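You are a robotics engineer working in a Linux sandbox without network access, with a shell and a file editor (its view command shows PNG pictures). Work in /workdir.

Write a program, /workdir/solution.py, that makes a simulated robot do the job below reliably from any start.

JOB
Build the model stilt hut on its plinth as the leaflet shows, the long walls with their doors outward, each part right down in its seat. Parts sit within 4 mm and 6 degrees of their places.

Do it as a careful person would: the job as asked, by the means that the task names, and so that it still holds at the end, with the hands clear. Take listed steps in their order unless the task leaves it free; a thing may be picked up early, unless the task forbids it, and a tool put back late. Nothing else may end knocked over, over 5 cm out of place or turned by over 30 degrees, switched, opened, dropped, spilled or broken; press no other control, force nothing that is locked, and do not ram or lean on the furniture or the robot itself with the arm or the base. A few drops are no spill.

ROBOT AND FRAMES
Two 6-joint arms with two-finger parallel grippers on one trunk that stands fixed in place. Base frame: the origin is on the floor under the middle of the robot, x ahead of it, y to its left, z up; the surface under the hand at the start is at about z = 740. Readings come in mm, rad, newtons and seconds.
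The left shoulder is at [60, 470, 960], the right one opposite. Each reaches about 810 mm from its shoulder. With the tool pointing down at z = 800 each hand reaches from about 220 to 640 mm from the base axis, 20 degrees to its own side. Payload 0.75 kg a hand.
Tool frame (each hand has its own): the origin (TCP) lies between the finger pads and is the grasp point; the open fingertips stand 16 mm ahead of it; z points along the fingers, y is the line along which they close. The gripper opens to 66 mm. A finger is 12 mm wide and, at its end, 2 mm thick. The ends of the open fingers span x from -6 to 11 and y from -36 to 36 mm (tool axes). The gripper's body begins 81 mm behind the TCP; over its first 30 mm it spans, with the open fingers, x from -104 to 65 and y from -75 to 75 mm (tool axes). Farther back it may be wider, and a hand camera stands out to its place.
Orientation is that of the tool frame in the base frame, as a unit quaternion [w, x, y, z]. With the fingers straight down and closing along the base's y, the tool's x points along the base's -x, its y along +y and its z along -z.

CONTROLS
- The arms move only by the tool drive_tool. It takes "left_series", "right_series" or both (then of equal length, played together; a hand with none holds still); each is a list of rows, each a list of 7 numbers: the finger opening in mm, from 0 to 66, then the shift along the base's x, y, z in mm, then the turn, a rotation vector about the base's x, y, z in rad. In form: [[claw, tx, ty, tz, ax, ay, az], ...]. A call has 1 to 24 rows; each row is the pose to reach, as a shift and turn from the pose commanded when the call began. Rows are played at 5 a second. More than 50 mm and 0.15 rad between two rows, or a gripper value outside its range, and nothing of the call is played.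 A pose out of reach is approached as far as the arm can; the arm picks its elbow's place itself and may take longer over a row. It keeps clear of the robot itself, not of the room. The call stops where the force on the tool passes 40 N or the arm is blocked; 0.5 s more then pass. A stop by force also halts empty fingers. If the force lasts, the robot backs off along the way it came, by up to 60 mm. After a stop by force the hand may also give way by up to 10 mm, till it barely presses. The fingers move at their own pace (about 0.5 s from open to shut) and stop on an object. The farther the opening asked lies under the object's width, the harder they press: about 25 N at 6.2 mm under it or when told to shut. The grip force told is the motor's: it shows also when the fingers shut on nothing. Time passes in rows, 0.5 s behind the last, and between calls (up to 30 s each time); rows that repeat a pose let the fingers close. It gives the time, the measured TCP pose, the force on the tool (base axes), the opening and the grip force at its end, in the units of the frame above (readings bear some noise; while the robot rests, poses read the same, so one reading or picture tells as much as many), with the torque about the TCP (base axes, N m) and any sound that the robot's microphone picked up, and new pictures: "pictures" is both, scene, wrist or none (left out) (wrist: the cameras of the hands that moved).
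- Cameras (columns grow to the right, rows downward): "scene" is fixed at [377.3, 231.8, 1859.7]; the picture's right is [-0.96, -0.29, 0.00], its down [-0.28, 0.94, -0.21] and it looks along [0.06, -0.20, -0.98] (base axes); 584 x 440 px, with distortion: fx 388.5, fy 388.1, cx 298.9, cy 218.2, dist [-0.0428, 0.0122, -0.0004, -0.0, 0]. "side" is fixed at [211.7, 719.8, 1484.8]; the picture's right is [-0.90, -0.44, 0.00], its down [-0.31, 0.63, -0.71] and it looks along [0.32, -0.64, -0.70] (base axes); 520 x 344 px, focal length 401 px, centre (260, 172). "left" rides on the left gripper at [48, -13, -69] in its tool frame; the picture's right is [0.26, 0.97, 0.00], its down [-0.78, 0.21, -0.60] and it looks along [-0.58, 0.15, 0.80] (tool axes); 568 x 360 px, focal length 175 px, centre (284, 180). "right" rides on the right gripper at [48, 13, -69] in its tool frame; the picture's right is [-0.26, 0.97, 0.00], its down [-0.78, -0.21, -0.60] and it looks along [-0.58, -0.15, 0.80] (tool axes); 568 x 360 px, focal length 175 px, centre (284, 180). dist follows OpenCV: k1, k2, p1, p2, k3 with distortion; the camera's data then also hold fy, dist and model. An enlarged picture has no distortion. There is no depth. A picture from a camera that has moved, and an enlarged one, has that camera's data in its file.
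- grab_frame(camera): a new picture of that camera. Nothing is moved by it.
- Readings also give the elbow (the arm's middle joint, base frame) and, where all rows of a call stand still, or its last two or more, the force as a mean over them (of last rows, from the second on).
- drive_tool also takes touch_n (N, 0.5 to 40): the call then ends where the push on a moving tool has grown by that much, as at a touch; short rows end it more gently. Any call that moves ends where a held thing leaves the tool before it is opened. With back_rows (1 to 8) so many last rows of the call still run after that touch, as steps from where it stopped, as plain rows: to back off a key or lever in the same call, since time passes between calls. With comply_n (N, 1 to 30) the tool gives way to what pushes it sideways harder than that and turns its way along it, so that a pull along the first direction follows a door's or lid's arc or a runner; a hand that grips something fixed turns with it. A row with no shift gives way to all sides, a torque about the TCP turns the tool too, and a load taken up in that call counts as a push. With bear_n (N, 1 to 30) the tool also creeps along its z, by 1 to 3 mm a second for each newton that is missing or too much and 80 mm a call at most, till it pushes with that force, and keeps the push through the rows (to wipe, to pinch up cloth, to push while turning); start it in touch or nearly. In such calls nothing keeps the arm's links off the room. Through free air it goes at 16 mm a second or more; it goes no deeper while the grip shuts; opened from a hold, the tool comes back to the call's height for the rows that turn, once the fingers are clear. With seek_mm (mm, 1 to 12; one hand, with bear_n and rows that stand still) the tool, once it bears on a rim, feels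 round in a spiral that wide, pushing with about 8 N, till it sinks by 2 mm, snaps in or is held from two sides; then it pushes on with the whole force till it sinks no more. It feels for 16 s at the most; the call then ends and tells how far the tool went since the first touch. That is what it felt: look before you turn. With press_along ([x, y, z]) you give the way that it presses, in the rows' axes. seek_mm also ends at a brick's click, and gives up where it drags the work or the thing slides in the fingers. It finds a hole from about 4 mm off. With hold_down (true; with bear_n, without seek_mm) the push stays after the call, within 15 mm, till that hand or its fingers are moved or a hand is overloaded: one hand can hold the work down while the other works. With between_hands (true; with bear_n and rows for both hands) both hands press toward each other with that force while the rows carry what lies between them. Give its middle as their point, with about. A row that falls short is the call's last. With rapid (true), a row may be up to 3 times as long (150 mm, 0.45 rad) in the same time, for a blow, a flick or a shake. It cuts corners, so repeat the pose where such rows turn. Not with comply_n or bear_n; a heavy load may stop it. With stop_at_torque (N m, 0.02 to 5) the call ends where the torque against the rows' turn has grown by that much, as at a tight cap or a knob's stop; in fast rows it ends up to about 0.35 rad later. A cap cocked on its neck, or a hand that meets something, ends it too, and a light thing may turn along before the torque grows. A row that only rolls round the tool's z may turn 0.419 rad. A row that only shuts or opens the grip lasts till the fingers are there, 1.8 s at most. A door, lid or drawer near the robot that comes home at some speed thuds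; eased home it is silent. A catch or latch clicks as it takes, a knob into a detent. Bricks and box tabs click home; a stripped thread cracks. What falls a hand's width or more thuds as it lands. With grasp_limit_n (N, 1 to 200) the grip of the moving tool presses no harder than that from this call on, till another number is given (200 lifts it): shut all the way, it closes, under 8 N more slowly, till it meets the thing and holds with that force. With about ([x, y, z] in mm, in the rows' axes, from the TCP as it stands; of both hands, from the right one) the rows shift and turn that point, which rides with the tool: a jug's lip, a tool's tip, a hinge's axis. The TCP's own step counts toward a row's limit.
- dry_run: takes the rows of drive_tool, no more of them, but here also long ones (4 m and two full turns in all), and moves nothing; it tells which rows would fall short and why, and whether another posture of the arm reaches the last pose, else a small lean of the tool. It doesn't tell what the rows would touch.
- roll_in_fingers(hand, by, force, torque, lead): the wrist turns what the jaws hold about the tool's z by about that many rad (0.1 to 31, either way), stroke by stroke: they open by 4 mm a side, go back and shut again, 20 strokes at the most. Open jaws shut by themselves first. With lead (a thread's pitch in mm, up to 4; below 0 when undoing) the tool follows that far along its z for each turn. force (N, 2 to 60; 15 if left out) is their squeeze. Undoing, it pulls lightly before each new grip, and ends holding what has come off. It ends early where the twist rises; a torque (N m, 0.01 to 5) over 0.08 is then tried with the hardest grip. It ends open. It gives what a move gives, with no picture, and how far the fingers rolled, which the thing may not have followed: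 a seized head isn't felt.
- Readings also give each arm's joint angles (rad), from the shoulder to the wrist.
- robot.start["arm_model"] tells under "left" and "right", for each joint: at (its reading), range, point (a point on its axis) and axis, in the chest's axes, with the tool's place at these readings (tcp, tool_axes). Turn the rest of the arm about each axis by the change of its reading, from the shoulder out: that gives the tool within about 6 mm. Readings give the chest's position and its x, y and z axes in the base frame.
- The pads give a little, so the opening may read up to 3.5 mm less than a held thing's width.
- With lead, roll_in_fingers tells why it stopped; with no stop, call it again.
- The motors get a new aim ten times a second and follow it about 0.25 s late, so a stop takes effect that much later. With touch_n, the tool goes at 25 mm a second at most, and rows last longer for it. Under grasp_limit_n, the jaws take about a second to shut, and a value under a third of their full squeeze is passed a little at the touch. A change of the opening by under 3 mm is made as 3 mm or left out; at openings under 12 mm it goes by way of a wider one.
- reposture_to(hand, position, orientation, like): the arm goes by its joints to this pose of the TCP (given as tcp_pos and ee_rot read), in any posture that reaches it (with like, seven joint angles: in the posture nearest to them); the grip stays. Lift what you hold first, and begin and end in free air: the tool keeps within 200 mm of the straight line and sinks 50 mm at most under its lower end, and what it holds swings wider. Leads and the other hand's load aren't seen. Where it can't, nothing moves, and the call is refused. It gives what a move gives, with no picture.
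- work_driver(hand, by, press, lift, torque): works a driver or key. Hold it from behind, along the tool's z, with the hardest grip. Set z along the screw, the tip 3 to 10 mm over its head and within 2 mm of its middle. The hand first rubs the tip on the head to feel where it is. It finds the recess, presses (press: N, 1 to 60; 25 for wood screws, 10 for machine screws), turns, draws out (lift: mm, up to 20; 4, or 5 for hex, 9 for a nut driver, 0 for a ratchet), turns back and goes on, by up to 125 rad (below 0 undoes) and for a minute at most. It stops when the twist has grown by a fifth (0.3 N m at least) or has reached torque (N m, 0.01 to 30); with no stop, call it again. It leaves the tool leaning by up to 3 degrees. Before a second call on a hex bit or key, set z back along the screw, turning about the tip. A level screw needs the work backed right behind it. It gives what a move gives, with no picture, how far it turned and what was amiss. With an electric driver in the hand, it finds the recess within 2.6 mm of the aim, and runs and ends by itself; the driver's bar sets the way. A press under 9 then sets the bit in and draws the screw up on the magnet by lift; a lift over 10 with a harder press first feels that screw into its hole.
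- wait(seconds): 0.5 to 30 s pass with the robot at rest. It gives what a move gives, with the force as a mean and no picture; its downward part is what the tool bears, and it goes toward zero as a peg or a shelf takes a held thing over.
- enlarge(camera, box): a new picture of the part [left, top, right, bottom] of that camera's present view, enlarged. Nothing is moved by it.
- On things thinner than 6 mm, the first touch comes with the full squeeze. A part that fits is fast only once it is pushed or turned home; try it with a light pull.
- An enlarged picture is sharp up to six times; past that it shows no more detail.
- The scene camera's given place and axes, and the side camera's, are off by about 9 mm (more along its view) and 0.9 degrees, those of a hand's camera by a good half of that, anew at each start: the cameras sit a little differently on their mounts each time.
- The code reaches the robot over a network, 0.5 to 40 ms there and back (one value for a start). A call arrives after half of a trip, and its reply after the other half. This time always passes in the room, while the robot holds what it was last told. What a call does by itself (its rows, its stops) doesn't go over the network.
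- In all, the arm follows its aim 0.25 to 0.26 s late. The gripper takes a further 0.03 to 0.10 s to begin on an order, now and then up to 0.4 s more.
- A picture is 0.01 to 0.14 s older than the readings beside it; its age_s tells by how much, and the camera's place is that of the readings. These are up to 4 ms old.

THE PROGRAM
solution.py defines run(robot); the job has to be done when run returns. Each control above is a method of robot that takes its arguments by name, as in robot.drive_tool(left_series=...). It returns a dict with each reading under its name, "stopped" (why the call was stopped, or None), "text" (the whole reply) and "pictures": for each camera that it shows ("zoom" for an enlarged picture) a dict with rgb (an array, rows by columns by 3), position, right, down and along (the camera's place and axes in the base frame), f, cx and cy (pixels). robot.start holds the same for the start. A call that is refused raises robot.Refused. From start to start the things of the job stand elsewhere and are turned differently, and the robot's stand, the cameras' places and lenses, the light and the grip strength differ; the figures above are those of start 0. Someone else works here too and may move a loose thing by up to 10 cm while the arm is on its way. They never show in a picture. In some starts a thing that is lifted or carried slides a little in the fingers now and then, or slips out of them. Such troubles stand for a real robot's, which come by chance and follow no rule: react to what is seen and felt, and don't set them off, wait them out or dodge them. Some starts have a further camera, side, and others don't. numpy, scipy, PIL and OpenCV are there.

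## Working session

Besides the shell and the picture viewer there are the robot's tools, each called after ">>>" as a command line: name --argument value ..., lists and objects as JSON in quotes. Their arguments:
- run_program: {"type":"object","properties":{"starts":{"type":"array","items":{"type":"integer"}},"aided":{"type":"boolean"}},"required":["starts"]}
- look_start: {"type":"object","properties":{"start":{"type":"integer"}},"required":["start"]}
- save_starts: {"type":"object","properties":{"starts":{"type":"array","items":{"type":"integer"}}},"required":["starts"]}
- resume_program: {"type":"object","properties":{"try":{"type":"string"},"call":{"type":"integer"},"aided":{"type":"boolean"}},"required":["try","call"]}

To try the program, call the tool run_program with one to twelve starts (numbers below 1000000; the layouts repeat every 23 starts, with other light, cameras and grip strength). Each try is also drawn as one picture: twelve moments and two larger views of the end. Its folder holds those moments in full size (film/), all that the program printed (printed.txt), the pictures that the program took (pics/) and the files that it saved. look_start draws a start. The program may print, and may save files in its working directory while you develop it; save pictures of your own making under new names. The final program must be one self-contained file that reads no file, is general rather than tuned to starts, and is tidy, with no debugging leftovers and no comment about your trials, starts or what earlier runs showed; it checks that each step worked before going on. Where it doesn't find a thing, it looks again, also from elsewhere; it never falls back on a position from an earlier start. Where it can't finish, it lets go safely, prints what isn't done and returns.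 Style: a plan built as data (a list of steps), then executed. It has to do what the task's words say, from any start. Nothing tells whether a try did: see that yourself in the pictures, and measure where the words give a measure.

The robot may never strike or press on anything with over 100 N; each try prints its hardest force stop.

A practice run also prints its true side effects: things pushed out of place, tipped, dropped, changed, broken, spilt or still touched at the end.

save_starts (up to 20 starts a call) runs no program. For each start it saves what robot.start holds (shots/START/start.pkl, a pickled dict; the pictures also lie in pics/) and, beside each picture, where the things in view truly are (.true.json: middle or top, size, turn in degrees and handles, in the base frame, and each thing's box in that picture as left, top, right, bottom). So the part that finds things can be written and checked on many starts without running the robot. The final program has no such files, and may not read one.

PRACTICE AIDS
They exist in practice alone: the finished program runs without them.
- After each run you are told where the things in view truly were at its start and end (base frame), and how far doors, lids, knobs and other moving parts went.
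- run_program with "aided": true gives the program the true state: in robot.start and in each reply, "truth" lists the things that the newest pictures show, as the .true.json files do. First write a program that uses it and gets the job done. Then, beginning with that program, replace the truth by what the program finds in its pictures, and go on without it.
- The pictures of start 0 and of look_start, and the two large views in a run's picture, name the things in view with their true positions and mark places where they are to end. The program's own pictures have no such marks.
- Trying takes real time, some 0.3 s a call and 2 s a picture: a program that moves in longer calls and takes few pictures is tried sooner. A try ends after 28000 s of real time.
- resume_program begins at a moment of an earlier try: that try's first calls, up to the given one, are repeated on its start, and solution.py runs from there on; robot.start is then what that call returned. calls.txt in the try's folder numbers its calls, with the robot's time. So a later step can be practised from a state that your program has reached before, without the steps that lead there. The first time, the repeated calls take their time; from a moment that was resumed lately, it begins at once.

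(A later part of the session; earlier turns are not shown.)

```bash
cd /workdir && cat dev/m1_math.py dev/m2_solid.py dev/m3_kit.py
```

```text
import itertools
import math

import cv2
import numpy as np
from scipy.spatial.transform import Rotation

# ---------------------------------------------------------------- poses

UP = np.array([0.0, 0.0, 1.0])
DEG = math.pi / 180


def rot(vector):
    return cv2.Rodrigues(np.asarray(vector, float))[0]


def rot_y(angle):
    c, s = math.cos(angle), math.sin(angle)
    return np.array([[c, 0, s], [0, 1.0, 0], [-s, 0, c]])


def rot_z(angle):
    c, s = math.cos(angle), math.sin(angle)
    return np.array([[c, -s, 0], [s, c, 0], [0, 0, 1.0]])


def rot_vector(matrix):
    return Rotation.from_matrix(matrix).as_rotvec()


def pose(position=(0, 0, 0), rotation=np.eye(3)):
    m = np.eye(4)
    m[:3, :3], m[:3, 3] = rotation, position
    return m


def upright(x, y, z, yaw=0.0):
    return pose((x, y, z), rot_z(yaw))


def inverse(m):
    return pose(-m[:3, :3].T @ m[:3, 3], m[:3, :3].T)


def apply(m, points):
    return np.asarray(points, float) @ m[:3, :3].T + m[:3, 3]


def shifted(m, shift):
    return pose(m[:3, 3] + shift, m[:3, :3])


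def nudge(twist):
    return pose(twist[:3], rot(twist[3:]))


def twist_between(a, b):
    """The twist, in a's own axes, that takes pose a to pose b."""
    d = inverse(a) @ b
    return np.r_[d[:3, 3], rot_vector(d[:3, :3])]


def gap_between(a, b):
    """The shift and turn, in base axes, that take pose a to pose b."""
    return np.r_[b[:3, 3] - a[:3, 3], rot_vector(b[:3, :3] @ a[:3, :3].T)]


def blend(a, b, share):
    gap = gap_between(a, b) * share
    return pose(a[:3, 3] + gap[:3], rot(gap[3:]) @ a[:3, :3])


def yaw_of(m):
    return math.atan2(m[1, 0] - m[0, 1], m[0, 0] + m[1, 1])


def lean_of(m):
    return math.acos(min(1.0, max(-1.0, m[2, 2])))


def wrap(angle):
    return (angle + math.pi) % (2 * math.pi) - math.pi


def norm(v):
    return float(np.linalg.norm(v))


def unit(v):
    return v / (np.linalg.norm(v, axis=-1, keepdims=True) + 1e-12)


def spread(shift, turn, rise=None, lean=None):
    """Covariance of a pose: sideways mm, degrees about z, mm along z, degrees of lean."""
    rise = shift if rise is None else rise
    lean = turn if lean is None else lean
    return np.diag(np.square([shift, shift, rise, lean * DEG, lean * DEG, turn * DEG]))


class Frame:
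    """A pose that rides on another."""

    def __init__(self, local, parent=None):
        self.local, self.parent = local, parent

    @property
    def world(self):
        return self.local if self.parent is None else self.parent.world @ self.local

    def rides_on(self, other):
        return self is other or (self.parent is not None and self.parent.rides_on(other))

    def attach(self, parent):
        world = self.world
        self.parent = parent
        self.local = world if parent is None else inverse(parent.world) @ world
from m1_math import *
# ---------------------------------------------------------------- shapes

COLOURS = dict(
    table=(165, 172, 176), sand=(210, 186, 139), water=(121, 172, 190), peg=(201, 163, 115),
    dark=(77, 60, 51), deck=(186, 145, 95), rack=(172, 128, 90), wall=(128, 90, 65),
    rib=(160, 120, 80), white=(237, 234, 232), red=(167, 79, 54), blue=(62, 115, 160),
    green=(55, 125, 70), pane=(70, 80, 92), frame=(150, 62, 58), hole=(48, 38, 26), black=(30, 29, 30),
    paper=(190, 187, 180))
MATERIALS = list(COLOURS)
UNKNOWN = -1


class Solid:
    """A convex body skinned over rings of corners; of a round one only the outline shows."""

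    def __init__(self, rings, material, round_=False, paint=False, drawn=True):
        rings = np.asarray(rings, float)
        k, n = rings.shape[:2]
        self.corners = rings.reshape(-1, 3)
        self.material, self.paint, self.round = MATERIALS.index(material), paint, round_
        self.middle = self.corners.mean(0)
        self.radius = np.linalg.norm(self.corners - self.middle, axis=1).max()
        after = np.roll(rings, -1, axis=1)
        sides = np.cross(after[1:] - rings[:-1], rings[1:] - after[:-1]).reshape(-1, 3)
        caps = [np.cross(rings[i], after[i]).sum(0) for i in (0, -1)]
        anchors = np.vstack([(rings[1:] + rings[:-1] + after[1:] + after[:-1]).reshape(-1, 3) / 4,
                             rings[0].mean(0), rings[-1].mean(0)])
        normals = unit(np.vstack([sides, caps]))
        self.normals = normals * np.sign(((anchors - self.middle) * normals).sum(1))[:, None]
        self.offsets = (self.normals * anchors).sum(1)
        bottom, top, edges = (k - 1) * n, (k - 1) * n + 1, []
        for i, j in itertools.product(range(k), range(n)):
            below = bottom if i == 0 else (i - 1) * n + j
            above = top if i == k - 1 else i * n + j
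            if not paint:
                edges.append((rings[i, j], after[i, j], below, above, round_ and 0 < i < k - 1))
                if i < k - 1:
                    edges.append((rings[i, j], rings[i + 1, j], i * n + (j - 1) % n, above, round_))
            elif i == k - 1:
                edges.append((rings[i, j], after[i, j], top, top, False))
        self.edges = [(a, b, self.normals[f], self.normals[g], soft) for a, b, f, g, soft in edges if drawn]


def ring(outline, z):
    return [(x, y, z) for x, y in outline]


def rectangle(x0, x1, y0, y1):
    return [(x0, y0), (x1, y0), (x1, y1), (x0, y1)]


def circle(x, y, diameter, sides=20):
    angles = np.arange(sides) * 2 * math.pi / sides
    radius = diameter / (1 + math.cos(math.pi / sides))
    return np.c_[x + radius * np.cos(angles), y + radius * np.sin(angles)]


def box(x0, x1, y0, y1, z0, z1, material, **kind):
    outline = rectangle(x0, x1, y0, y1)
    return Solid([ring(outline, z0), ring(outline, z1)], material, **kind)


def turned(x, y, profile, material):
    return Solid([ring(circle(x, y, d), z) for z, d in profile], material, round_=True)


def patch(outline, z, material):
    return Solid([ring(outline, z - 0.02), ring(outline, z + 0.03)], material, paint=True)


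def panel(axis, at, a0, a1, z0, z1, material, layer=1):
    """A painted rectangle on the upright face that lies at this x (axis 0) or y (axis 1)."""
    rings = [[(d, a, z) if axis == 0 else (a, d, z) for a, z in rectangle(a0, a1, z0, z1)]
             for d in (at, at + math.copysign(0.03 * layer, at))]
    return Solid(rings, material, paint=True)


class Shape:
    """Solids together, with their edges cut into short pieces."""

    def __init__(self, solids):
        self.solids = solids
        corners = np.vstack([s.corners for s in solids])
        self.low, self.high = corners.min(0), corners.max(0)
        self.middle = (self.low + self.high) / 2
        self.radius = norm(self.high - self.low) / 2
        self.corners, self.core = corners, solids[0].middle
        edges = [(i, *e) for i, s in enumerate(solids) for e in s.edges]
        self.drawn = bool(edges)
        if edges:
            owner, self.first, self.last, left, right, soft = (np.array(c) for c in zip(*edges))
            cuts = np.ceil(np.linalg.norm(self.last - self.first, axis=1) / 8 + 1e-6).astype(int)
            self.edge = np.repeat(np.arange(len(edges)), cuts)
            self.share = np.concatenate([np.arange(c) / c for c in cuts])
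            self.step = ((self.last - self.first) / cuts[:, None])[self.edge]
            self.start = self.first[self.edge] + self.share[:, None] * (self.last - self.first)[self.edge]
            self.owner, self.left, self.right, self.soft = (a[self.edge] for a in (owner, left, right, soft))


class Body(Frame):
    def __init__(self, name, shape, local, parent=None):
        super().__init__(local, parent)
        self.name, self.shape = name, shape
from m2_solid import *
# ---------------------------------------------------------------- the kit (mm; each part stands on z = 0)

TABLE_Z = 740.0
PLINTH_TOP, SOCKET_DEPTH = 24.1, 18.0
HUT_X, HUT_Y = -4.5, 27.5
SPAN, HALF_BAY, RAIL_X = 42.1, 28.6, 79.3
STILT_TOP, BEAM_TOP, DECK_TOP, WALL_TOP = 66.0, 13.7, 7.7, 49.8
FLAG_SOCKET = (-87.6, -80.8)
BOAT_PEGS, STAIR_PEGS = [(39.9, -70.6), (71.9, -70.6)], [(-24.6, -42.7), (-24.6, -70.8)]
BOTH = (-1, 1)


def peg(x, y, foot, top):
    return turned(x, y, [(foot, 8.0), (top - 2.3, 8.0), (top, 5.3)], "peg")


def hole(x, y, z, diameter):
    return patch(circle(x, y, diameter), z + 0.02, "hole")


def plinth_solids():
    shore = [(110, 12.5), (83.2, -0.1), (57.2, -32.5), (13.45, -44.8), (-6, -73.2), (0.8, -102.5)]
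    sockets = [(HUT_X + i * SPAN, HUT_Y + j * SPAN) for i in BOTH for j in BOTH] + [FLAG_SOCKET]
    return ([box(-110, 110, -102.5, 102.5, 0, PLINTH_TOP, "sand")]
            + [patch([(110, -102.5)] + bay, PLINTH_TOP, "water") for bay in (shore[:3], shore[2:])]
            + [hole(x, y, PLINTH_TOP, 14.5) for x, y in sockets]
            + [peg(x, y, PLINTH_TOP, PLINTH_TOP + 7) for x, y in BOAT_PEGS + STAIR_PEGS])


def stilt_solids():
    return [turned(0, 0, [(0, 13.9), (STILT_TOP, 13.9)], "dark"), peg(0, 0, STILT_TOP, 77)]


def beam_solids():
    return ([box(-8.95, 8.95, -56.6, 56.6, 0, BEAM_TOP, "dark")] + [hole(0, s * SPAN, BEAM_TOP, 8.7) for s in BOTH]
            + [peg(0, s * HALF_BAY, BEAM_TOP, 29.4) for s in BOTH])


def deck_solids():
    return ([box(-88.2, 88.2, -28.15, 28.15, 0, DECK_TOP, "deck")] + [hole(s * SPAN, 0, DECK_TOP, 8.7) for s in BOTH]
            + [peg(s * RAIL_X, 0, DECK_TOP, 15.05) for s in BOTH])


def wall_solids():
    face = 7.05
    solids = [box(-53.9, 53.9, -face, face, 0, WALL_TOP, "wall"),
              panel(1, -face, -9.8, 9.8, 0.4, 39.4, "white"), panel(1, -face, -7.4, 7.4, 0.4, 36.9, "frame", 2)]
    for s in BOTH:
        solids += [peg(s * HALF_BAY, 0, WALL_TOP, 57.3),
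                   box(s * 30.7, s * 34.4, face, 10.55, 0, 46, "rib"), box(s * 49.85, s * 53.3, face, 10.55, 0, 46, "rib"),
                   panel(1, -face, s * 18.4, s * 45.5, 17.1, 37.8, "frame"),
                   panel(1, -face, s * 24.7, s * 39.15, 17.1, 37.8, "white", 2),
                   panel(1, -face, s * 26.6, s * 37.25, 19.0, 35.9, "pane", 3)]
    return solids


def end_solids():
    return [box(-6.95, 6.95, -20.65, 20.65, 0, 49, "white")] + [panel(0, s * 6.95, -9, 9, 17.2, 37.3, "frame") for s in BOTH]


def railing_solids():
    posts = [box(-2.25, 2.25, y - 2.25, y + 2.25, 7.6, 24.1, "white") for y in (0, 17.1, -17.1, 40.3, -40.3, 52.4, -52.4)]
    return ([box(-8, 8, -55, 55, 0, 7.6, "white"), box(-5.85, 5.85, -55, 55, 24.1, 31.8, "white")]
            + [hole(0, s * HALF_BAY, 7.6, 8.7) for s in BOTH] + posts)


def roof_solids():
    gable = [(-47.2, 0), (47.2, 0), (47.2, 8.7), (6.8, 33.9), (-6.8, 33.9), (-47.2, 8.7)]
    return [Solid([[(s * 27.85, y, z) for y, z in gable] for s in BOTH], "red"), box(-27.6, 27.6, -6.8, 6.8, 33.9, 44.4, "red")]


def boat_solids():
    side = [(1, 0), (0.74, 0.68), (0.44, 1), (-0.44, 1), (-0.74, 0.68)]
    hull = [(s * 45.9 * a, s * 13 * b) for s in BOTH for a, b in side]
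    return [Solid([ring(hull, 0), ring(hull, 14.1)], "blue", round_=True), box(-13.8, 13.8, -7.8, 7.8, 14.1, 23.2, "white")]


def stairs_solids():
    return [box(-15, 15, -30.2 + 8.66 * i, 30.2, 9.87 * i, 9.87 * (i + 1), "deck") for i in range(7)]


def flag_solids():
    pennant = Solid([[(-3, s, 93.4), (-3, s, 109), (-29.9, s, 101.2)] for s in BOTH], "green")
    return [turned(0, 0, [(0, 13.8), (60.6, 13.8), (68.9, 6.6)], "white"), turned(0, 0, [(68.9, 6.6), (111.9, 6.6)], "white"), pennant]


def rack_solids():
    return [box(-110.25, 110.25, -22.05, 22.05, 0, 17.7, "rack")] + [hole(46 * i, 0, 17.7, 15.7) for i in range(-2, 3)]


def leaflet_solids():
    board = [(0, 2.5), (3, 0.5), (153, 259), (150, 261)]
    return [Solid([[(x, s * 212, z) for x, z in board] for s in BOTH], "paper")]


def table_solids():
    return [box(-300, 300, -600, 600, -25, 0, "table")]


SHAPES = {name: Shape(make()) for name, make in dict(
    plinth=plinth_solids, rack=rack_solids, stilt=stilt_solids, beam=beam_solids, deck=deck_solids, wall=wall_solids,
    end=end_solids, railing=railing_solids, roof=roof_solids, boat=boat_solids, stairs=stairs_solids,
    flag=flag_solids, leaflet=leaflet_solids, table=table_solids).items()}
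TWOFOLD = {"rack", "stilt", "beam", "deck", "end", "railing", "roof", "boat"}
KIT = dict(deck=2, roof=2, beam=2, wall=2, stairs=1, boat=1, railing=2, end=2, flag=1, stilt=4)
RACK_FLOOR = 4.0
```

```bash
cd /workdir && cat dev/m4_vision.py dev/m5_find.py
```

```text
from m2_solid import *
# ---------------------------------------------------------------- fitting shapes to pictures

DARK_LEVEL = 20.0
PALETTE = np.array(list(COLOURS.values()), float)


class Shot:
    """A picture without distortion and the frame of the camera that took it."""

    def __init__(self, picture, frame):
        self.frame, self.rgb = frame, picture["rgb"]
        self.f, self.centre = picture["f"], np.array([picture["cx"], picture["cy"]]) - 0.5
        self.size = np.array(self.rgb.shape[1::-1])
        self.slopes = {}

    def pixels(self, points):
        """Pixels of points given in the camera's own axes."""
        return self.centre + self.f * points[..., :2] / np.maximum(points[..., 2:], 1e-3)

    def project(self, points):
        return self.pixels(apply(inverse(self.frame.world), points))

    def rays(self, pixels):
        return np.c_[(pixels - self.centre) / self.f, np.ones(len(pixels))]

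    def on_level(self, pixels, z):
        camera = self.frame.world
        rays = self.rays(np.atleast_2d(pixels)) @ camera[:3, :3].T
        return camera[:3, 3] + rays * ((z - camera[2, 3]) / rays[:, 2])[:, None]

    def holds(self, pixels, margin=0.0):
        return ((pixels >= margin) & (pixels <= self.size - 1 - margin)).all(-1)

    def slope(self, blur):
        """The change of tone along the columns and along the rows, and the brightness."""
        if blur not in self.slopes:
            soft = cv2.GaussianBlur(self.rgb.astype(np.float32), (0, 0), blur) + DARK_LEVEL
            gain = (1.2 + 2.0 * blur) / 8
            self.slopes[blur] = [cv2.Sobel(soft, -1, dx, 1 - dx, scale=gain) / soft for dx in (1, 0)]
            self.slopes[blur].append(cv2.cvtColor(soft, cv2.COLOR_RGB2GRAY))
        return self.slopes[blur]


def look_up(image, pixels):
    grid = pixels.astype(np.float32)
    return cv2.remap(image, grid[..., 0], grid[..., 1], cv2.INTER_LINEAR, borderMode=cv2.BORDER_CONSTANT)


class Hits:
    """What the rays through some pixels meet first."""

    def __init__(self, shot, bodies, pixels):
        count, camera = len(pixels), shot.frame.world
        rays = shot.rays(pixels)
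        heading = unit(rays)
        self.depth, self.normal = np.full(count, np.inf), np.zeros((count, 3))
        self.body, self.solid, self.material = (np.full(count, UNKNOWN) for _ in range(3))
        self.round, self.drawn = np.zeros(count, bool), np.ones(count, bool)
        for b, body in enumerate(bodies):
            world = body.world
            eye = inverse(world) @ camera
            near = self.toward(heading @ eye[:3, :3].T, eye[:3, 3], body.shape)
            if not len(near):
                continue
            local = rays[near] @ eye[:3, :3].T
            local_heading = unit(local)
            for s, solid in enumerate(body.shape.solids):
                some = self.toward(local_heading, eye[:3, 3], solid)
                if not len(some):
                    continue
                rate = local[some] @ solid.normals.T
                at = (solid.offsets - solid.normals @ eye[:3, 3]) / np.where(abs(rate) < 1e-12, 1e-12, rate)
                entries = np.where(rate < 0, at, -np.inf)
                face, entry = entries.argmax(1), entries.max(1)
                hit = (entry > 0) & (entry < np.where(rate >= 0, at, np.inf).min(1)) & (entry < self.depth[near[some]])
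                rows = near[some[hit]]
                self.depth[rows], self.body[rows], self.solid[rows] = entry[hit], b, s
                self.material[rows], self.round[rows], self.drawn[rows] = solid.material, solid.round, bool(solid.edges)
                self.normal[rows] = solid.normals[face[hit]] @ world[:3, :3].T
        light = 0.63 + 0.37 * self.normal[:, 2]
        self.tone = np.log(PALETTE[self.material] * light[:, None] + DARK_LEVEL)

    @staticmethod
    def toward(heading, eye, thing):
        way = thing.middle - eye
        clear = way @ way - thing.radius ** 2
        return np.flatnonzero(heading @ way > math.sqrt(clear)) if clear > 0 else np.arange(len(heading))


class Outline:
    """Points on the visible edges of some bodies, with the change of tone expected across each."""

    def __init__(self, shot, bodies, others=(), spacing=4.0):
        self.shot, self.bodies = shot, list(bodies)
        camera = shot.frame.world
        columns = [self.sample(b, body, camera, spacing) for b, body in enumerate(self.bodies) if body.shape.drawn]
        body, solid, piece, along, local, seen, across = (np.concatenate(c) for c in zip(*columns))
        pixel, count = shot.pixels(seen), len(body)
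        hits = Hits(shot, self.bodies + [o for o in others if o not in self.bodies],
                    np.vstack([pixel - 1.5 * across, pixel + 1.5 * across]))
        a, b = slice(0, count), slice(count, None)
        slack = 0.6 + 8 * seen[:, 2] / shot.f
        own = [(hits.body[i] == body) & (hits.solid[i] == solid) for i in (a, b)]
        hidden = [~mine & (hits.depth[i] < seen[:, 2] - slack) for mine, i in zip(own, (a, b))]
        alike = hits.material[a] == hits.material[b]
        flush = ((hits.normal[a] * hits.normal[b]).sum(1) > 0.9) & alike
        keep = (own[0] | own[1]) & ~hidden[0] & ~hidden[1] & ~flush & hits.drawn[a] & hits.drawn[b]
        known = (hits.material[a] != UNKNOWN) & (hits.material[b] != UNKNOWN)
        change = hits.tone[b] - hits.tone[a]
        colour = np.log(PALETTE[hits.material[b]] / PALETTE[hits.material[a]])
        contrast = np.maximum(3 * np.linalg.norm(colour - colour.mean(1, keepdims=True), axis=1),
                              np.minimum(np.linalg.norm(change, axis=1), np.linalg.norm(colour, axis=1)))
        signed = known & ~alike & (contrast > 0.7)
        self.body, self.piece, self.along, self.local = body[keep], piece[keep], along[keep], local[keep]
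        self.seen, self.pixel, self.across = seen[keep], pixel[keep], across[keep]
        self.change, self.signed = change[keep], signed[keep]
        self.weight = np.where(signed, 1.0, np.where(alike, 0.4, 0.6))[keep]

    def sample(self, index, body, camera, spacing):
        shape, shot = body.shape, self.shot
        view = inverse(camera) @ body.world
        way = inverse(view)[:3, 3] - shape.start
        left, right = (way * shape.left).sum(1) > 0, (way * shape.right).sum(1) > 0
        pieces = np.flatnonzero(np.where(shape.soft, left != right, left | right))
        first, last = apply(view, shape.start[pieces]), apply(view, shape.start[pieces] + shape.step[pieces])
        p, q = shot.pixels(first), shot.pixels(last)
        inside = (first[:, 2] > 8) & (last[:, 2] > 8) & (shot.holds(p) | shot.holds(q))
        pieces, run = pieces[inside], (q - p)[inside]
        length = np.linalg.norm(run, axis=1)
        ends = np.cumsum(length)
        marks = np.arange(spacing / 2, ends[-1] if len(ends) else 0, spacing)
        which = np.searchsorted(ends, marks)
        along = 1 - (ends[which] - marks) / length[which]
        piece = pieces[which]
        local = shape.start[piece] + along[:, None] * shape.step[piece]
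        seen = apply(view, local)
        across = unit(run[which])[:, ::-1] * (1, -1)
        keep = shot.holds(shot.pixels(seen), 3)
        return [c[keep] for c in (np.full(len(piece), index), shape.owner[piece], piece, along, local, seen, across)]

    def motion(self, free):
        """How each point moves in the picture with the twists of the free frames: points x 2 x twists."""
        camera, count = self.shot.frame.world, len(self.body)
        x, y, z = self.seen.T
        lens = self.shot.f / z[:, None, None] * np.stack([np.c_[np.ones(count), np.zeros(count), -x / z],
                                                          np.c_[np.zeros(count), np.ones(count), -y / z]], 1)
        out = np.zeros((count, 2, 6 * len(free)))
        for i, frame in enumerate(free):
            sign = np.array([int(b.rides_on(frame)) - int(self.shot.frame.rides_on(frame)) for b in self.bodies])
            rows = np.flatnonzero(sign[self.body])
            if len(rows):
                view = inverse(frame.world) @ camera
                shift = sign[self.body[rows], None, None] * lens[rows] @ view[:3, :3].T
                out[rows, :, 6 * i:6 * i + 3] = shift
                out[rows, :, 6 * i + 3:6 * i + 6] = np.cross(apply(view, self.seen[rows])[:, None], shift)
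        return out

    def response(self, pixels, blur, rows=slice(None)):
        """How much the picture at these pixels (points x tries x 2) looks like each point's edge."""
        by_column, by_row, _ = self.shot.slope(blur)
        across = self.across[rows, None].astype(np.float32)
        step = look_up(by_column, pixels), look_up(by_row, pixels)
        change = step[0] * across[..., :1] + step[1] * across[..., 1:]
        askew = step[0] * across[..., 1:] - step[1] * across[..., :1]
        size2 = np.einsum("ijk,ijk->ij", change, change) + 1e-9
        size = np.sqrt(size2) * (size2 / (size2 + np.einsum("ijk,ijk->ij", askew, askew))) ** 2
        stress = lambda c: c - 0.6 * c.mean(-1, keepdims=True)
        stressed = stress(change)
        match = np.einsum("ijk,ik->ij", stressed, unit(stress(self.change[rows])).astype(np.float32))
        match /= np.sqrt(np.einsum("ijk,ijk->ij", stressed, stressed)) + 1e-9
        return size * np.where(self.signed[rows, None], np.clip(0.35 + 0.75 * match, 0, 1) ** 2, 1.0)

    def find_edges(self, reach):
        """Notes the likeliest edges across each point, within reach pixels."""
        offsets = np.arange(-reach - 1, reach + 2, dtype=float)
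        self.offset, self.strength = np.zeros((len(self.body), 3)), np.zeros((len(self.body), 3))
        if not len(self.body):
            return
        pixels = self.pixel[:, None] + offsets[:, None] * self.across[:, None]
        relative = self.response(pixels, 0.9)
        step = relative * look_up(self.shot.slope(0.9)[2], pixels)
        before, at, after = step[:, :-2], step[:, 1:-1], step[:, 2:]
        peaks = np.where((at > before) & (at >= after), relative[:, 1:-1], 0)
        best = np.argsort(-peaks, axis=1)[:, :3]
        before, at, after, peaks = (np.take_along_axis(v, best, 1) for v in (before, at, after, peaks))
        between = 0.5 * (after - before) / (2 * at - before - after + 1e-9)
        self.offset = offsets[1:-1][best] + np.clip(between, -0.5, 0.5)
        self.strength = saturate(peaks) * np.sqrt(peaks / (peaks[:, :1] + 1e-9))


def saturate(response):
    return response ** 2 / (response ** 2 + 0.1 ** 2)


class Fit:
    """Moves the free frames (frame: covariance of its present pose) till the bodies' edges lie on the pictures'."""

    NOISE = 2.5

    def __init__(self, views, free, others=(), spacing=4.0):
        self.views, self.others, self.spacing = views, list(others), spacing
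        self.free = list(free)
        self.origin = [f.local.copy() for f in self.free]
        self.prior = np.zeros((6 * len(free),) * 2)
        for i, frame in enumerate(self.free):
            self.prior[6 * i:6 * i + 6, 6 * i:6 * i + 6] = np.linalg.inv(free[frame])
        self.information, self.outlines = self.prior, []

    def moved(self):
        return np.concatenate([twist_between(o, f.local) for o, f in zip(self.origin, self.free)] + [[]])

    def move(self, twists):
        for frame, twist in zip(self.free, twists.reshape(-1, 6)):
            frame.local = frame.local @ nudge(twist)

    def trace(self, spacing):
        outlines = [Outline(shot, bodies, self.others, spacing) for shot, bodies in self.views]
        return [o for o in outlines if len(o.body)]

    def search(self, blurs=(6.0, 3.0), tries=700, points=260):
        """Tries many poses drawn from the prior, drawing nearer to the best ones."""
        random = np.random.default_rng(0)
        outlines = self.trace(2 * self.spacing)
        total = sum(len(o.body) for o in outlines)
        if total < 10:
            return self
        rows = [np.flatnonzero(random.random(len(o.body)) < points * o.weight / (0.7 * total)) for o in outlines]
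        sets = [(o, r, o.motion(self.free)[r]) for o, r in zip(outlines, rows) if len(r)]
        root, moved = np.linalg.cholesky(np.linalg.inv(self.prior)), self.moved()
        mean, cover = np.linalg.solve(root, moved), np.eye(len(root))
        for blur in np.repeat(blurs, 3):
            draws = random.multivariate_normal(mean, cover, tries, method="cholesky")
            draws[0] = mean
            twists = draws @ root.T - moved
            score = -0.002 * points * np.square(draws).sum(1)
            for o, r, motion in sets:
                pixels = o.pixel[r, None] + (motion @ twists.T).transpose(0, 2, 1)
                response = o.response(pixels, float(blur), r)
                score += o.weight[r] @ (response / (response + 0.25))
            best = draws[np.argsort(-score)[:tries // 20]]
            mean, cover = best[:tries // 100].mean(0), 0.85 * np.cov(best.T) + 0.15 * cover
        self.move(root @ mean - moved)
        return self

    def settle(self, reaches=(10, 4)):
        """Pulls the edges onto the nearest like edges of the pictures, ever more choosily."""
        for reach in reaches:
            self.outlines = self.trace(self.spacing)
            if not self.outlines:
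                break
            for o in self.outlines:
                o.find_edges(reach)
            slope = np.vstack([np.einsum("ij,ijk->ik", o.across, o.motion(self.free)) for o in self.outlines])
            offset, strength, weight = (np.concatenate([getattr(o, a) for o in self.outlines])
                                        for a in ("offset", "strength", "weight"))
            moved, twists = self.moved(), np.zeros(slope.shape[1])
            for width in np.geomspace(max(reach / 2, 1.0), max(reach / 8, 0.9), 9):
                error = offset - (slope @ twists)[:, None]
                belief = strength * np.exp(-0.5 * (error / width) ** 2)
                belief *= (weight / (belief.sum(1) + 0.15) / self.NOISE ** 2)[:, None]
                self.information = self.prior + slope.T @ (slope * belief.sum(1)[:, None])
                twists = np.linalg.solve(self.information, slope.T @ (belief * offset).sum(1) - self.prior @ moved)
            self.move(twists)
            error = offset - (slope @ twists)[:, None]
            found = np.minimum(1, 1.25 * (strength * np.exp(-0.5 * (error / 1.3) ** 2)).max(1))
            for o, part in zip(self.outlines, np.split(found, np.cumsum([len(o.body) for o in self.outlines]))):
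                o.found = part
        return self

    def support(self, *bodies):
        """The share of these bodies' edges that the pictures show, and the number of points behind it."""
        found = total = 0.0
        for o in self.outlines:
            weight = o.weight ** 2 * np.array([b in bodies for b in o.bodies])[o.body]
            found, total = found + weight @ o.found, total + weight.sum()
        return found / (total + 1e-9), total

    def covariance(self, frame):
        i = 6 * self.free.index(frame)
        return np.linalg.inv(self.information)[i:i + 6, i:i + 6]

    def evidence(self, frame, floor):
        """The pose of a free frame and its covariance as the pictures alone give them, no surer than the floor."""
        i = 6 * self.free.index(frame)
        both, prior = np.linalg.inv(self.covariance(frame)), self.prior[i:i + 6, i:i + 6]
        covariance = np.linalg.inv(both - 0.999 * prior)
        return frame.local @ nudge(covariance @ prior @ self.moved()[i:i + 6] * 0.999), covariance + floor
from m3_kit import *
from m4_vision import *
# ---------------------------------------------------------------- finding things in a picture


def camera_pose(picture):
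    axes = np.array([picture["right"], picture["down"], picture["along"]]).T
    return pose(picture["position"], Rotation.from_matrix(axes).as_matrix())


def stitch(whole, tiles):
    """One large picture from enlarged parts of a view, all as bright as the whole view."""
    f = max(tile["f"] for tile in tiles)
    spans = [(np.array([[0, 0], t["rgb"].shape[1::-1]]) - (t["cx"], t["cy"])) * f / t["f"] for t in tiles]
    low, high = np.floor(np.min(spans, (0, 1))), np.ceil(np.max(spans, (0, 1)))
    size = tuple(int(n) for n in high - low)

    def lay(picture, layer):
        scale = f / picture["f"]
        shift = -low - 0.5 - scale * (np.array([picture["cx"], picture["cy"]]) - 0.5)
        return cv2.warpAffine(layer, np.c_[scale * np.eye(2), shift], size, flags=cv2.INTER_CUBIC)

    guide = lay(whole, whole["rgb"])
    rgb, best = guide.copy(), np.zeros(size[::-1], np.uint8)
    for tile in tiles:
        rows, columns = np.indices(tile["rgb"].shape[:2])
        depth = np.minimum(np.minimum(rows, rows[::-1]), np.minimum(columns, columns[:, ::-1]))
        laid, inner = lay(tile, tile["rgb"]), lay(tile, np.clip(depth - 2, 0, 255).astype(np.uint8))
        fair = (inner > 0) & (guide[..., 1] > 40)
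        gain = np.median(guide[fair][::7] / (laid[fair][::7] + 0.5), axis=0) if fair.any() else 1.0
        rgb[inner > best] = np.clip(laid[inner > best] * gain, 0, 255)
        best = np.maximum(best, inner)
    return dict(rgb=rgb, f=f, cx=-low[0], cy=-low[1])


def tint_of(colour):
    """Redness, blueness and brightness, as logarithms."""
    log = np.log(np.asarray(colour, np.float32) + DARK_LEVEL)
    return np.stack([log[..., 0] - log[..., 1], log[..., 2] - log[..., 1], log[..., 1]], -1)


class Tints:
    """How much each pixel of a shot looks like each material, from -1 to 1, judged against the table's colour."""

    def __init__(self, shot, distance):
        self.shot, self.maps = shot, {}
        self.step = max(1, round(1.6 * shot.f / distance))
        tint = tint_of(cv2.resize(shot.rgb, None, fx=1 / self.step, fy=1 / self.step, interpolation=cv2.INTER_AREA))
        spots = shot.project([(x, y, TABLE_Z) for x in range(320, 800, 10) for y in range(-520, 520, 10)])
        cells = self.cells(spots[shot.holds(spots, 4)], tint.shape)
        v, u = np.indices(tint.shape[:2], np.float32) / tint.shape[1] - 0.4
        terms = np.stack([np.ones_like(u), u, v, u * u, u * v, v * v], -1)
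        samples, at, trend = tint[cells], terms[cells], np.zeros((6, 3))
        greyish = (abs(samples[:, :2] - tint_of(PALETTE[0])[:2]).max(1) < 0.13) & (samples[:, 2] > 4.3)
        level = np.median(samples[greyish], axis=0) if greyish.any() else tint_of(PALETTE[0])
        for width in (0.05, 0.035, 0.025, 0.02):
            weight = np.exp(-0.5 * np.square((samples - level - at @ trend) / (width, width, 4 * width)).sum(1))[:, None]
            trend = np.linalg.solve(at.T @ (weight * at) + 0.1 * np.eye(6), at.T @ (weight * (samples - level)))
        self.tint = tint - level - terms @ trend.astype(np.float32)
        self.unlike_table = self.misfit(0, 0.025, 0.6, 0.05)
        self.open = np.ones(tint.shape[:2], np.float32)

    def cells(self, pixels, shape):
        cells = np.rint((pixels + 0.5) / self.step - 0.5).astype(int)
        return np.clip(cells[..., 1], 0, shape[0] - 1), np.clip(cells[..., 0], 0, shape[1] - 1)

    def misfit(self, material, width, shade, shine):
        own = tint_of(PALETTE[material]) - tint_of(PALETTE[0])
        gap = self.tint - own
        width = width + 0.2 * norm(own[:2])
        too_far = np.maximum(0, np.maximum(gap[..., 2] - shine, -gap[..., 2] - shade))
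        return (gap[..., 0] ** 2 + gap[..., 1] ** 2) / width ** 2 + (too_far / 0.06) ** 2

    def likeness(self, material):
        if material not in self.maps:
            misfit = self.misfit(material, 0.05, 0.75, 0.2 if PALETTE[material, 1] > 100 else 0.4)
            self.maps[material] = np.clip(np.minimum(1.2 - misfit / 4, (self.unlike_table - misfit - 1) / 3), -1, 1)
        return self.maps[material]

    def cover(self, bodies):
        """Leaves out the pixels that these bodies account for."""
        self.open[:] = 1
        for body in bodies:
            view = inverse(self.shot.frame.world) @ body.world
            for solid in body.shape.solids:
                corners = apply(view, solid.corners)
                if corners[:, 2].min() > 5:
                    cells = np.rint((self.shot.pixels(corners) + 0.5) / self.step - 0.5).astype(np.int32)
                    cv2.fillConvexPoly(self.open, cv2.convexHull(cells), 0)

    def read(self, materials, pixels):
        """Likeness at pixels (tries x points x 2) to the material of each point; 0 where nothing can be told."""
        rows, columns = self.cells(pixels, self.tint.shape)
        out = np.zeros(rows.shape, np.float32)
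        for material in np.unique(materials):
            some = materials == material
            out[:, some] = self.likeness(material)[rows[:, some], columns[:, some]]
        return out * self.open[rows, columns] * self.shot.holds(pixels)

    def table_pose(self):
        """The pose of the table top, from the near side of the largest patch of its colour."""
        bare = cv2.morphologyEx((self.unlike_table < 3).astype(np.uint8), cv2.MORPH_OPEN, np.ones((3, 3)))
        _, labels, stats, _ = cv2.connectedComponentsWithStats(bare, connectivity=4)
        rows, columns = np.nonzero(labels == 1 + stats[1:, cv2.CC_STAT_AREA].argmax())
        points = self.shot.on_level((np.c_[columns, rows] + 0.5) * self.step - 0.5, TABLE_Z)
        yaw = (cv2.minAreaRect(points[:, :2].astype(np.float32))[2] * DEG + math.pi / 4) % (math.pi / 2) - math.pi / 4
        low, high = np.percentile(points @ rot_z(yaw), (0.1, 99.9), axis=0)
        return upright(0, 0, TABLE_Z, yaw) @ pose((low[0] + SHAPES["table"].high[0], (low[1] + high[1]) / 2, 0))


class Stamp:
    """The pixels that a body covers in a shot and those just round it, with their materials."""

    def __init__(self, shot, body, others=(), count=500):
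        self.anchor = shot.project(apply(body.world, body.shape.core))
        corners = shot.project(apply(body.world, body.shape.corners))
        low, high = corners.min(0), corners.max(0)
        pitch = math.sqrt(cv2.contourArea(cv2.convexHull(corners.astype(np.float32))) / count * 2.5) + 1e-3
        pitch = max(pitch, (high - low).max() / 60)
        grid = np.stack(np.meshgrid(*(np.arange(a - 2.2 * pitch, b + 2.2 * pitch, pitch) for a, b in zip(low, high))), -1)
        pixels = grid.reshape(-1, 2)
        alone = Hits(shot, [body], pixels)
        hits = Hits(shot, [body] + [o for o in others if o is not body], pixels) if others else alone
        inside = (hits.body == 0) & (shot.holds(pixels) if others else True)
        self.in_view = inside.sum() / ((alone.body == 0).sum() + 1e-9)
        self.materials = hits.material[inside]
        counts = np.bincount(self.materials, minlength=1)
        self.main, self.weights = counts.argmax(), 1 / np.sqrt(counts[self.materials] + 0.1 * counts.max())
        round_it = cv2.dilate(inside.reshape(grid.shape[:2]).astype(np.uint8), np.ones((3, 3))).ravel() > 0
        self.inner, self.outer = pixels[inside] - self.anchor, pixels[round_it & (hits.material <= 0)] - self.anchor

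    def scores(self, tints, anchors):
        """How well the colours fit with the body's middle at these pixels."""
        inner = tints.read(self.materials, anchors[:, None] + self.inner)
        outer = tints.read(np.full(len(self.outer), self.main), anchors[:, None] + self.outer)
        return inner @ self.weights / (self.weights.sum() + 1e-9) - np.maximum(outer, 0).sum(1) / (len(self.outer) + 1e-9)


def likely_poses(tints, kind, rests, spots, count):
    """The poses whose colours fit best, of a thing in any of these resting poses with its middle over any of these spots."""
    shot, shape, found = tints.shot, SHAPES[kind], []
    promise = cv2.dilate(cv2.blur(tints.likeness(shape.solids[0].material) * tints.open, (3, 3)), np.ones((11, 11)))
    for rest in rests:
        middle = apply(rest, shape.core)
        points = np.c_[spots, np.full(len(spots), middle[2])]
        anchors = shot.project(points)
        hopeful = (promise[tints.cells(anchors, promise.shape)] > 0.4) & shot.holds(anchors)
        points, anchors = points[hopeful], anchors[hopeful]
        blocks = np.unique(points[:, :2] // 130, axis=0, return_inverse=True)[1].ravel()
        turns = int(np.clip(2 * math.pi * norm(np.ptp(apply(rest, shape.corners), axis=0)[:2]) / 16, 16, 48)) // 4 * 4
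        needed = turns // 2 if kind in TWOFOLD and rest[2, 2] > 0.99 else turns
        for block, turn in itertools.product(np.unique(blocks), range(needed)):
            rows = np.flatnonzero(blocks == block)
            centred = upright(0, 0, 0, 2 * math.pi * turn / turns) @ shifted(rest, -middle)
            stamp = Stamp(shot, Body(kind, shape, shifted(centred, points[rows].mean(0))), count=250)
            scores = stamp.scores(tints, anchors[rows])
            found += [(scores[i], shifted(centred, points[rows[i]])) for i in np.argsort(-scores)[:12] if scores[i] > 0.1]
    found.sort(key=lambda item: -item[0])
    kept = []
    for score, place in found:
        rivals = [other for other in kept if norm(apply(other, shape.core) - apply(place, shape.core)) < 0.4 * shape.radius]
        if len(rivals) < 4 and all(norm(other[:3, :3] - place[:3, :3]) > 0.7 for other in rivals):
            kept.append(place)
            if len(kept) == count:
                break
    return kept
```

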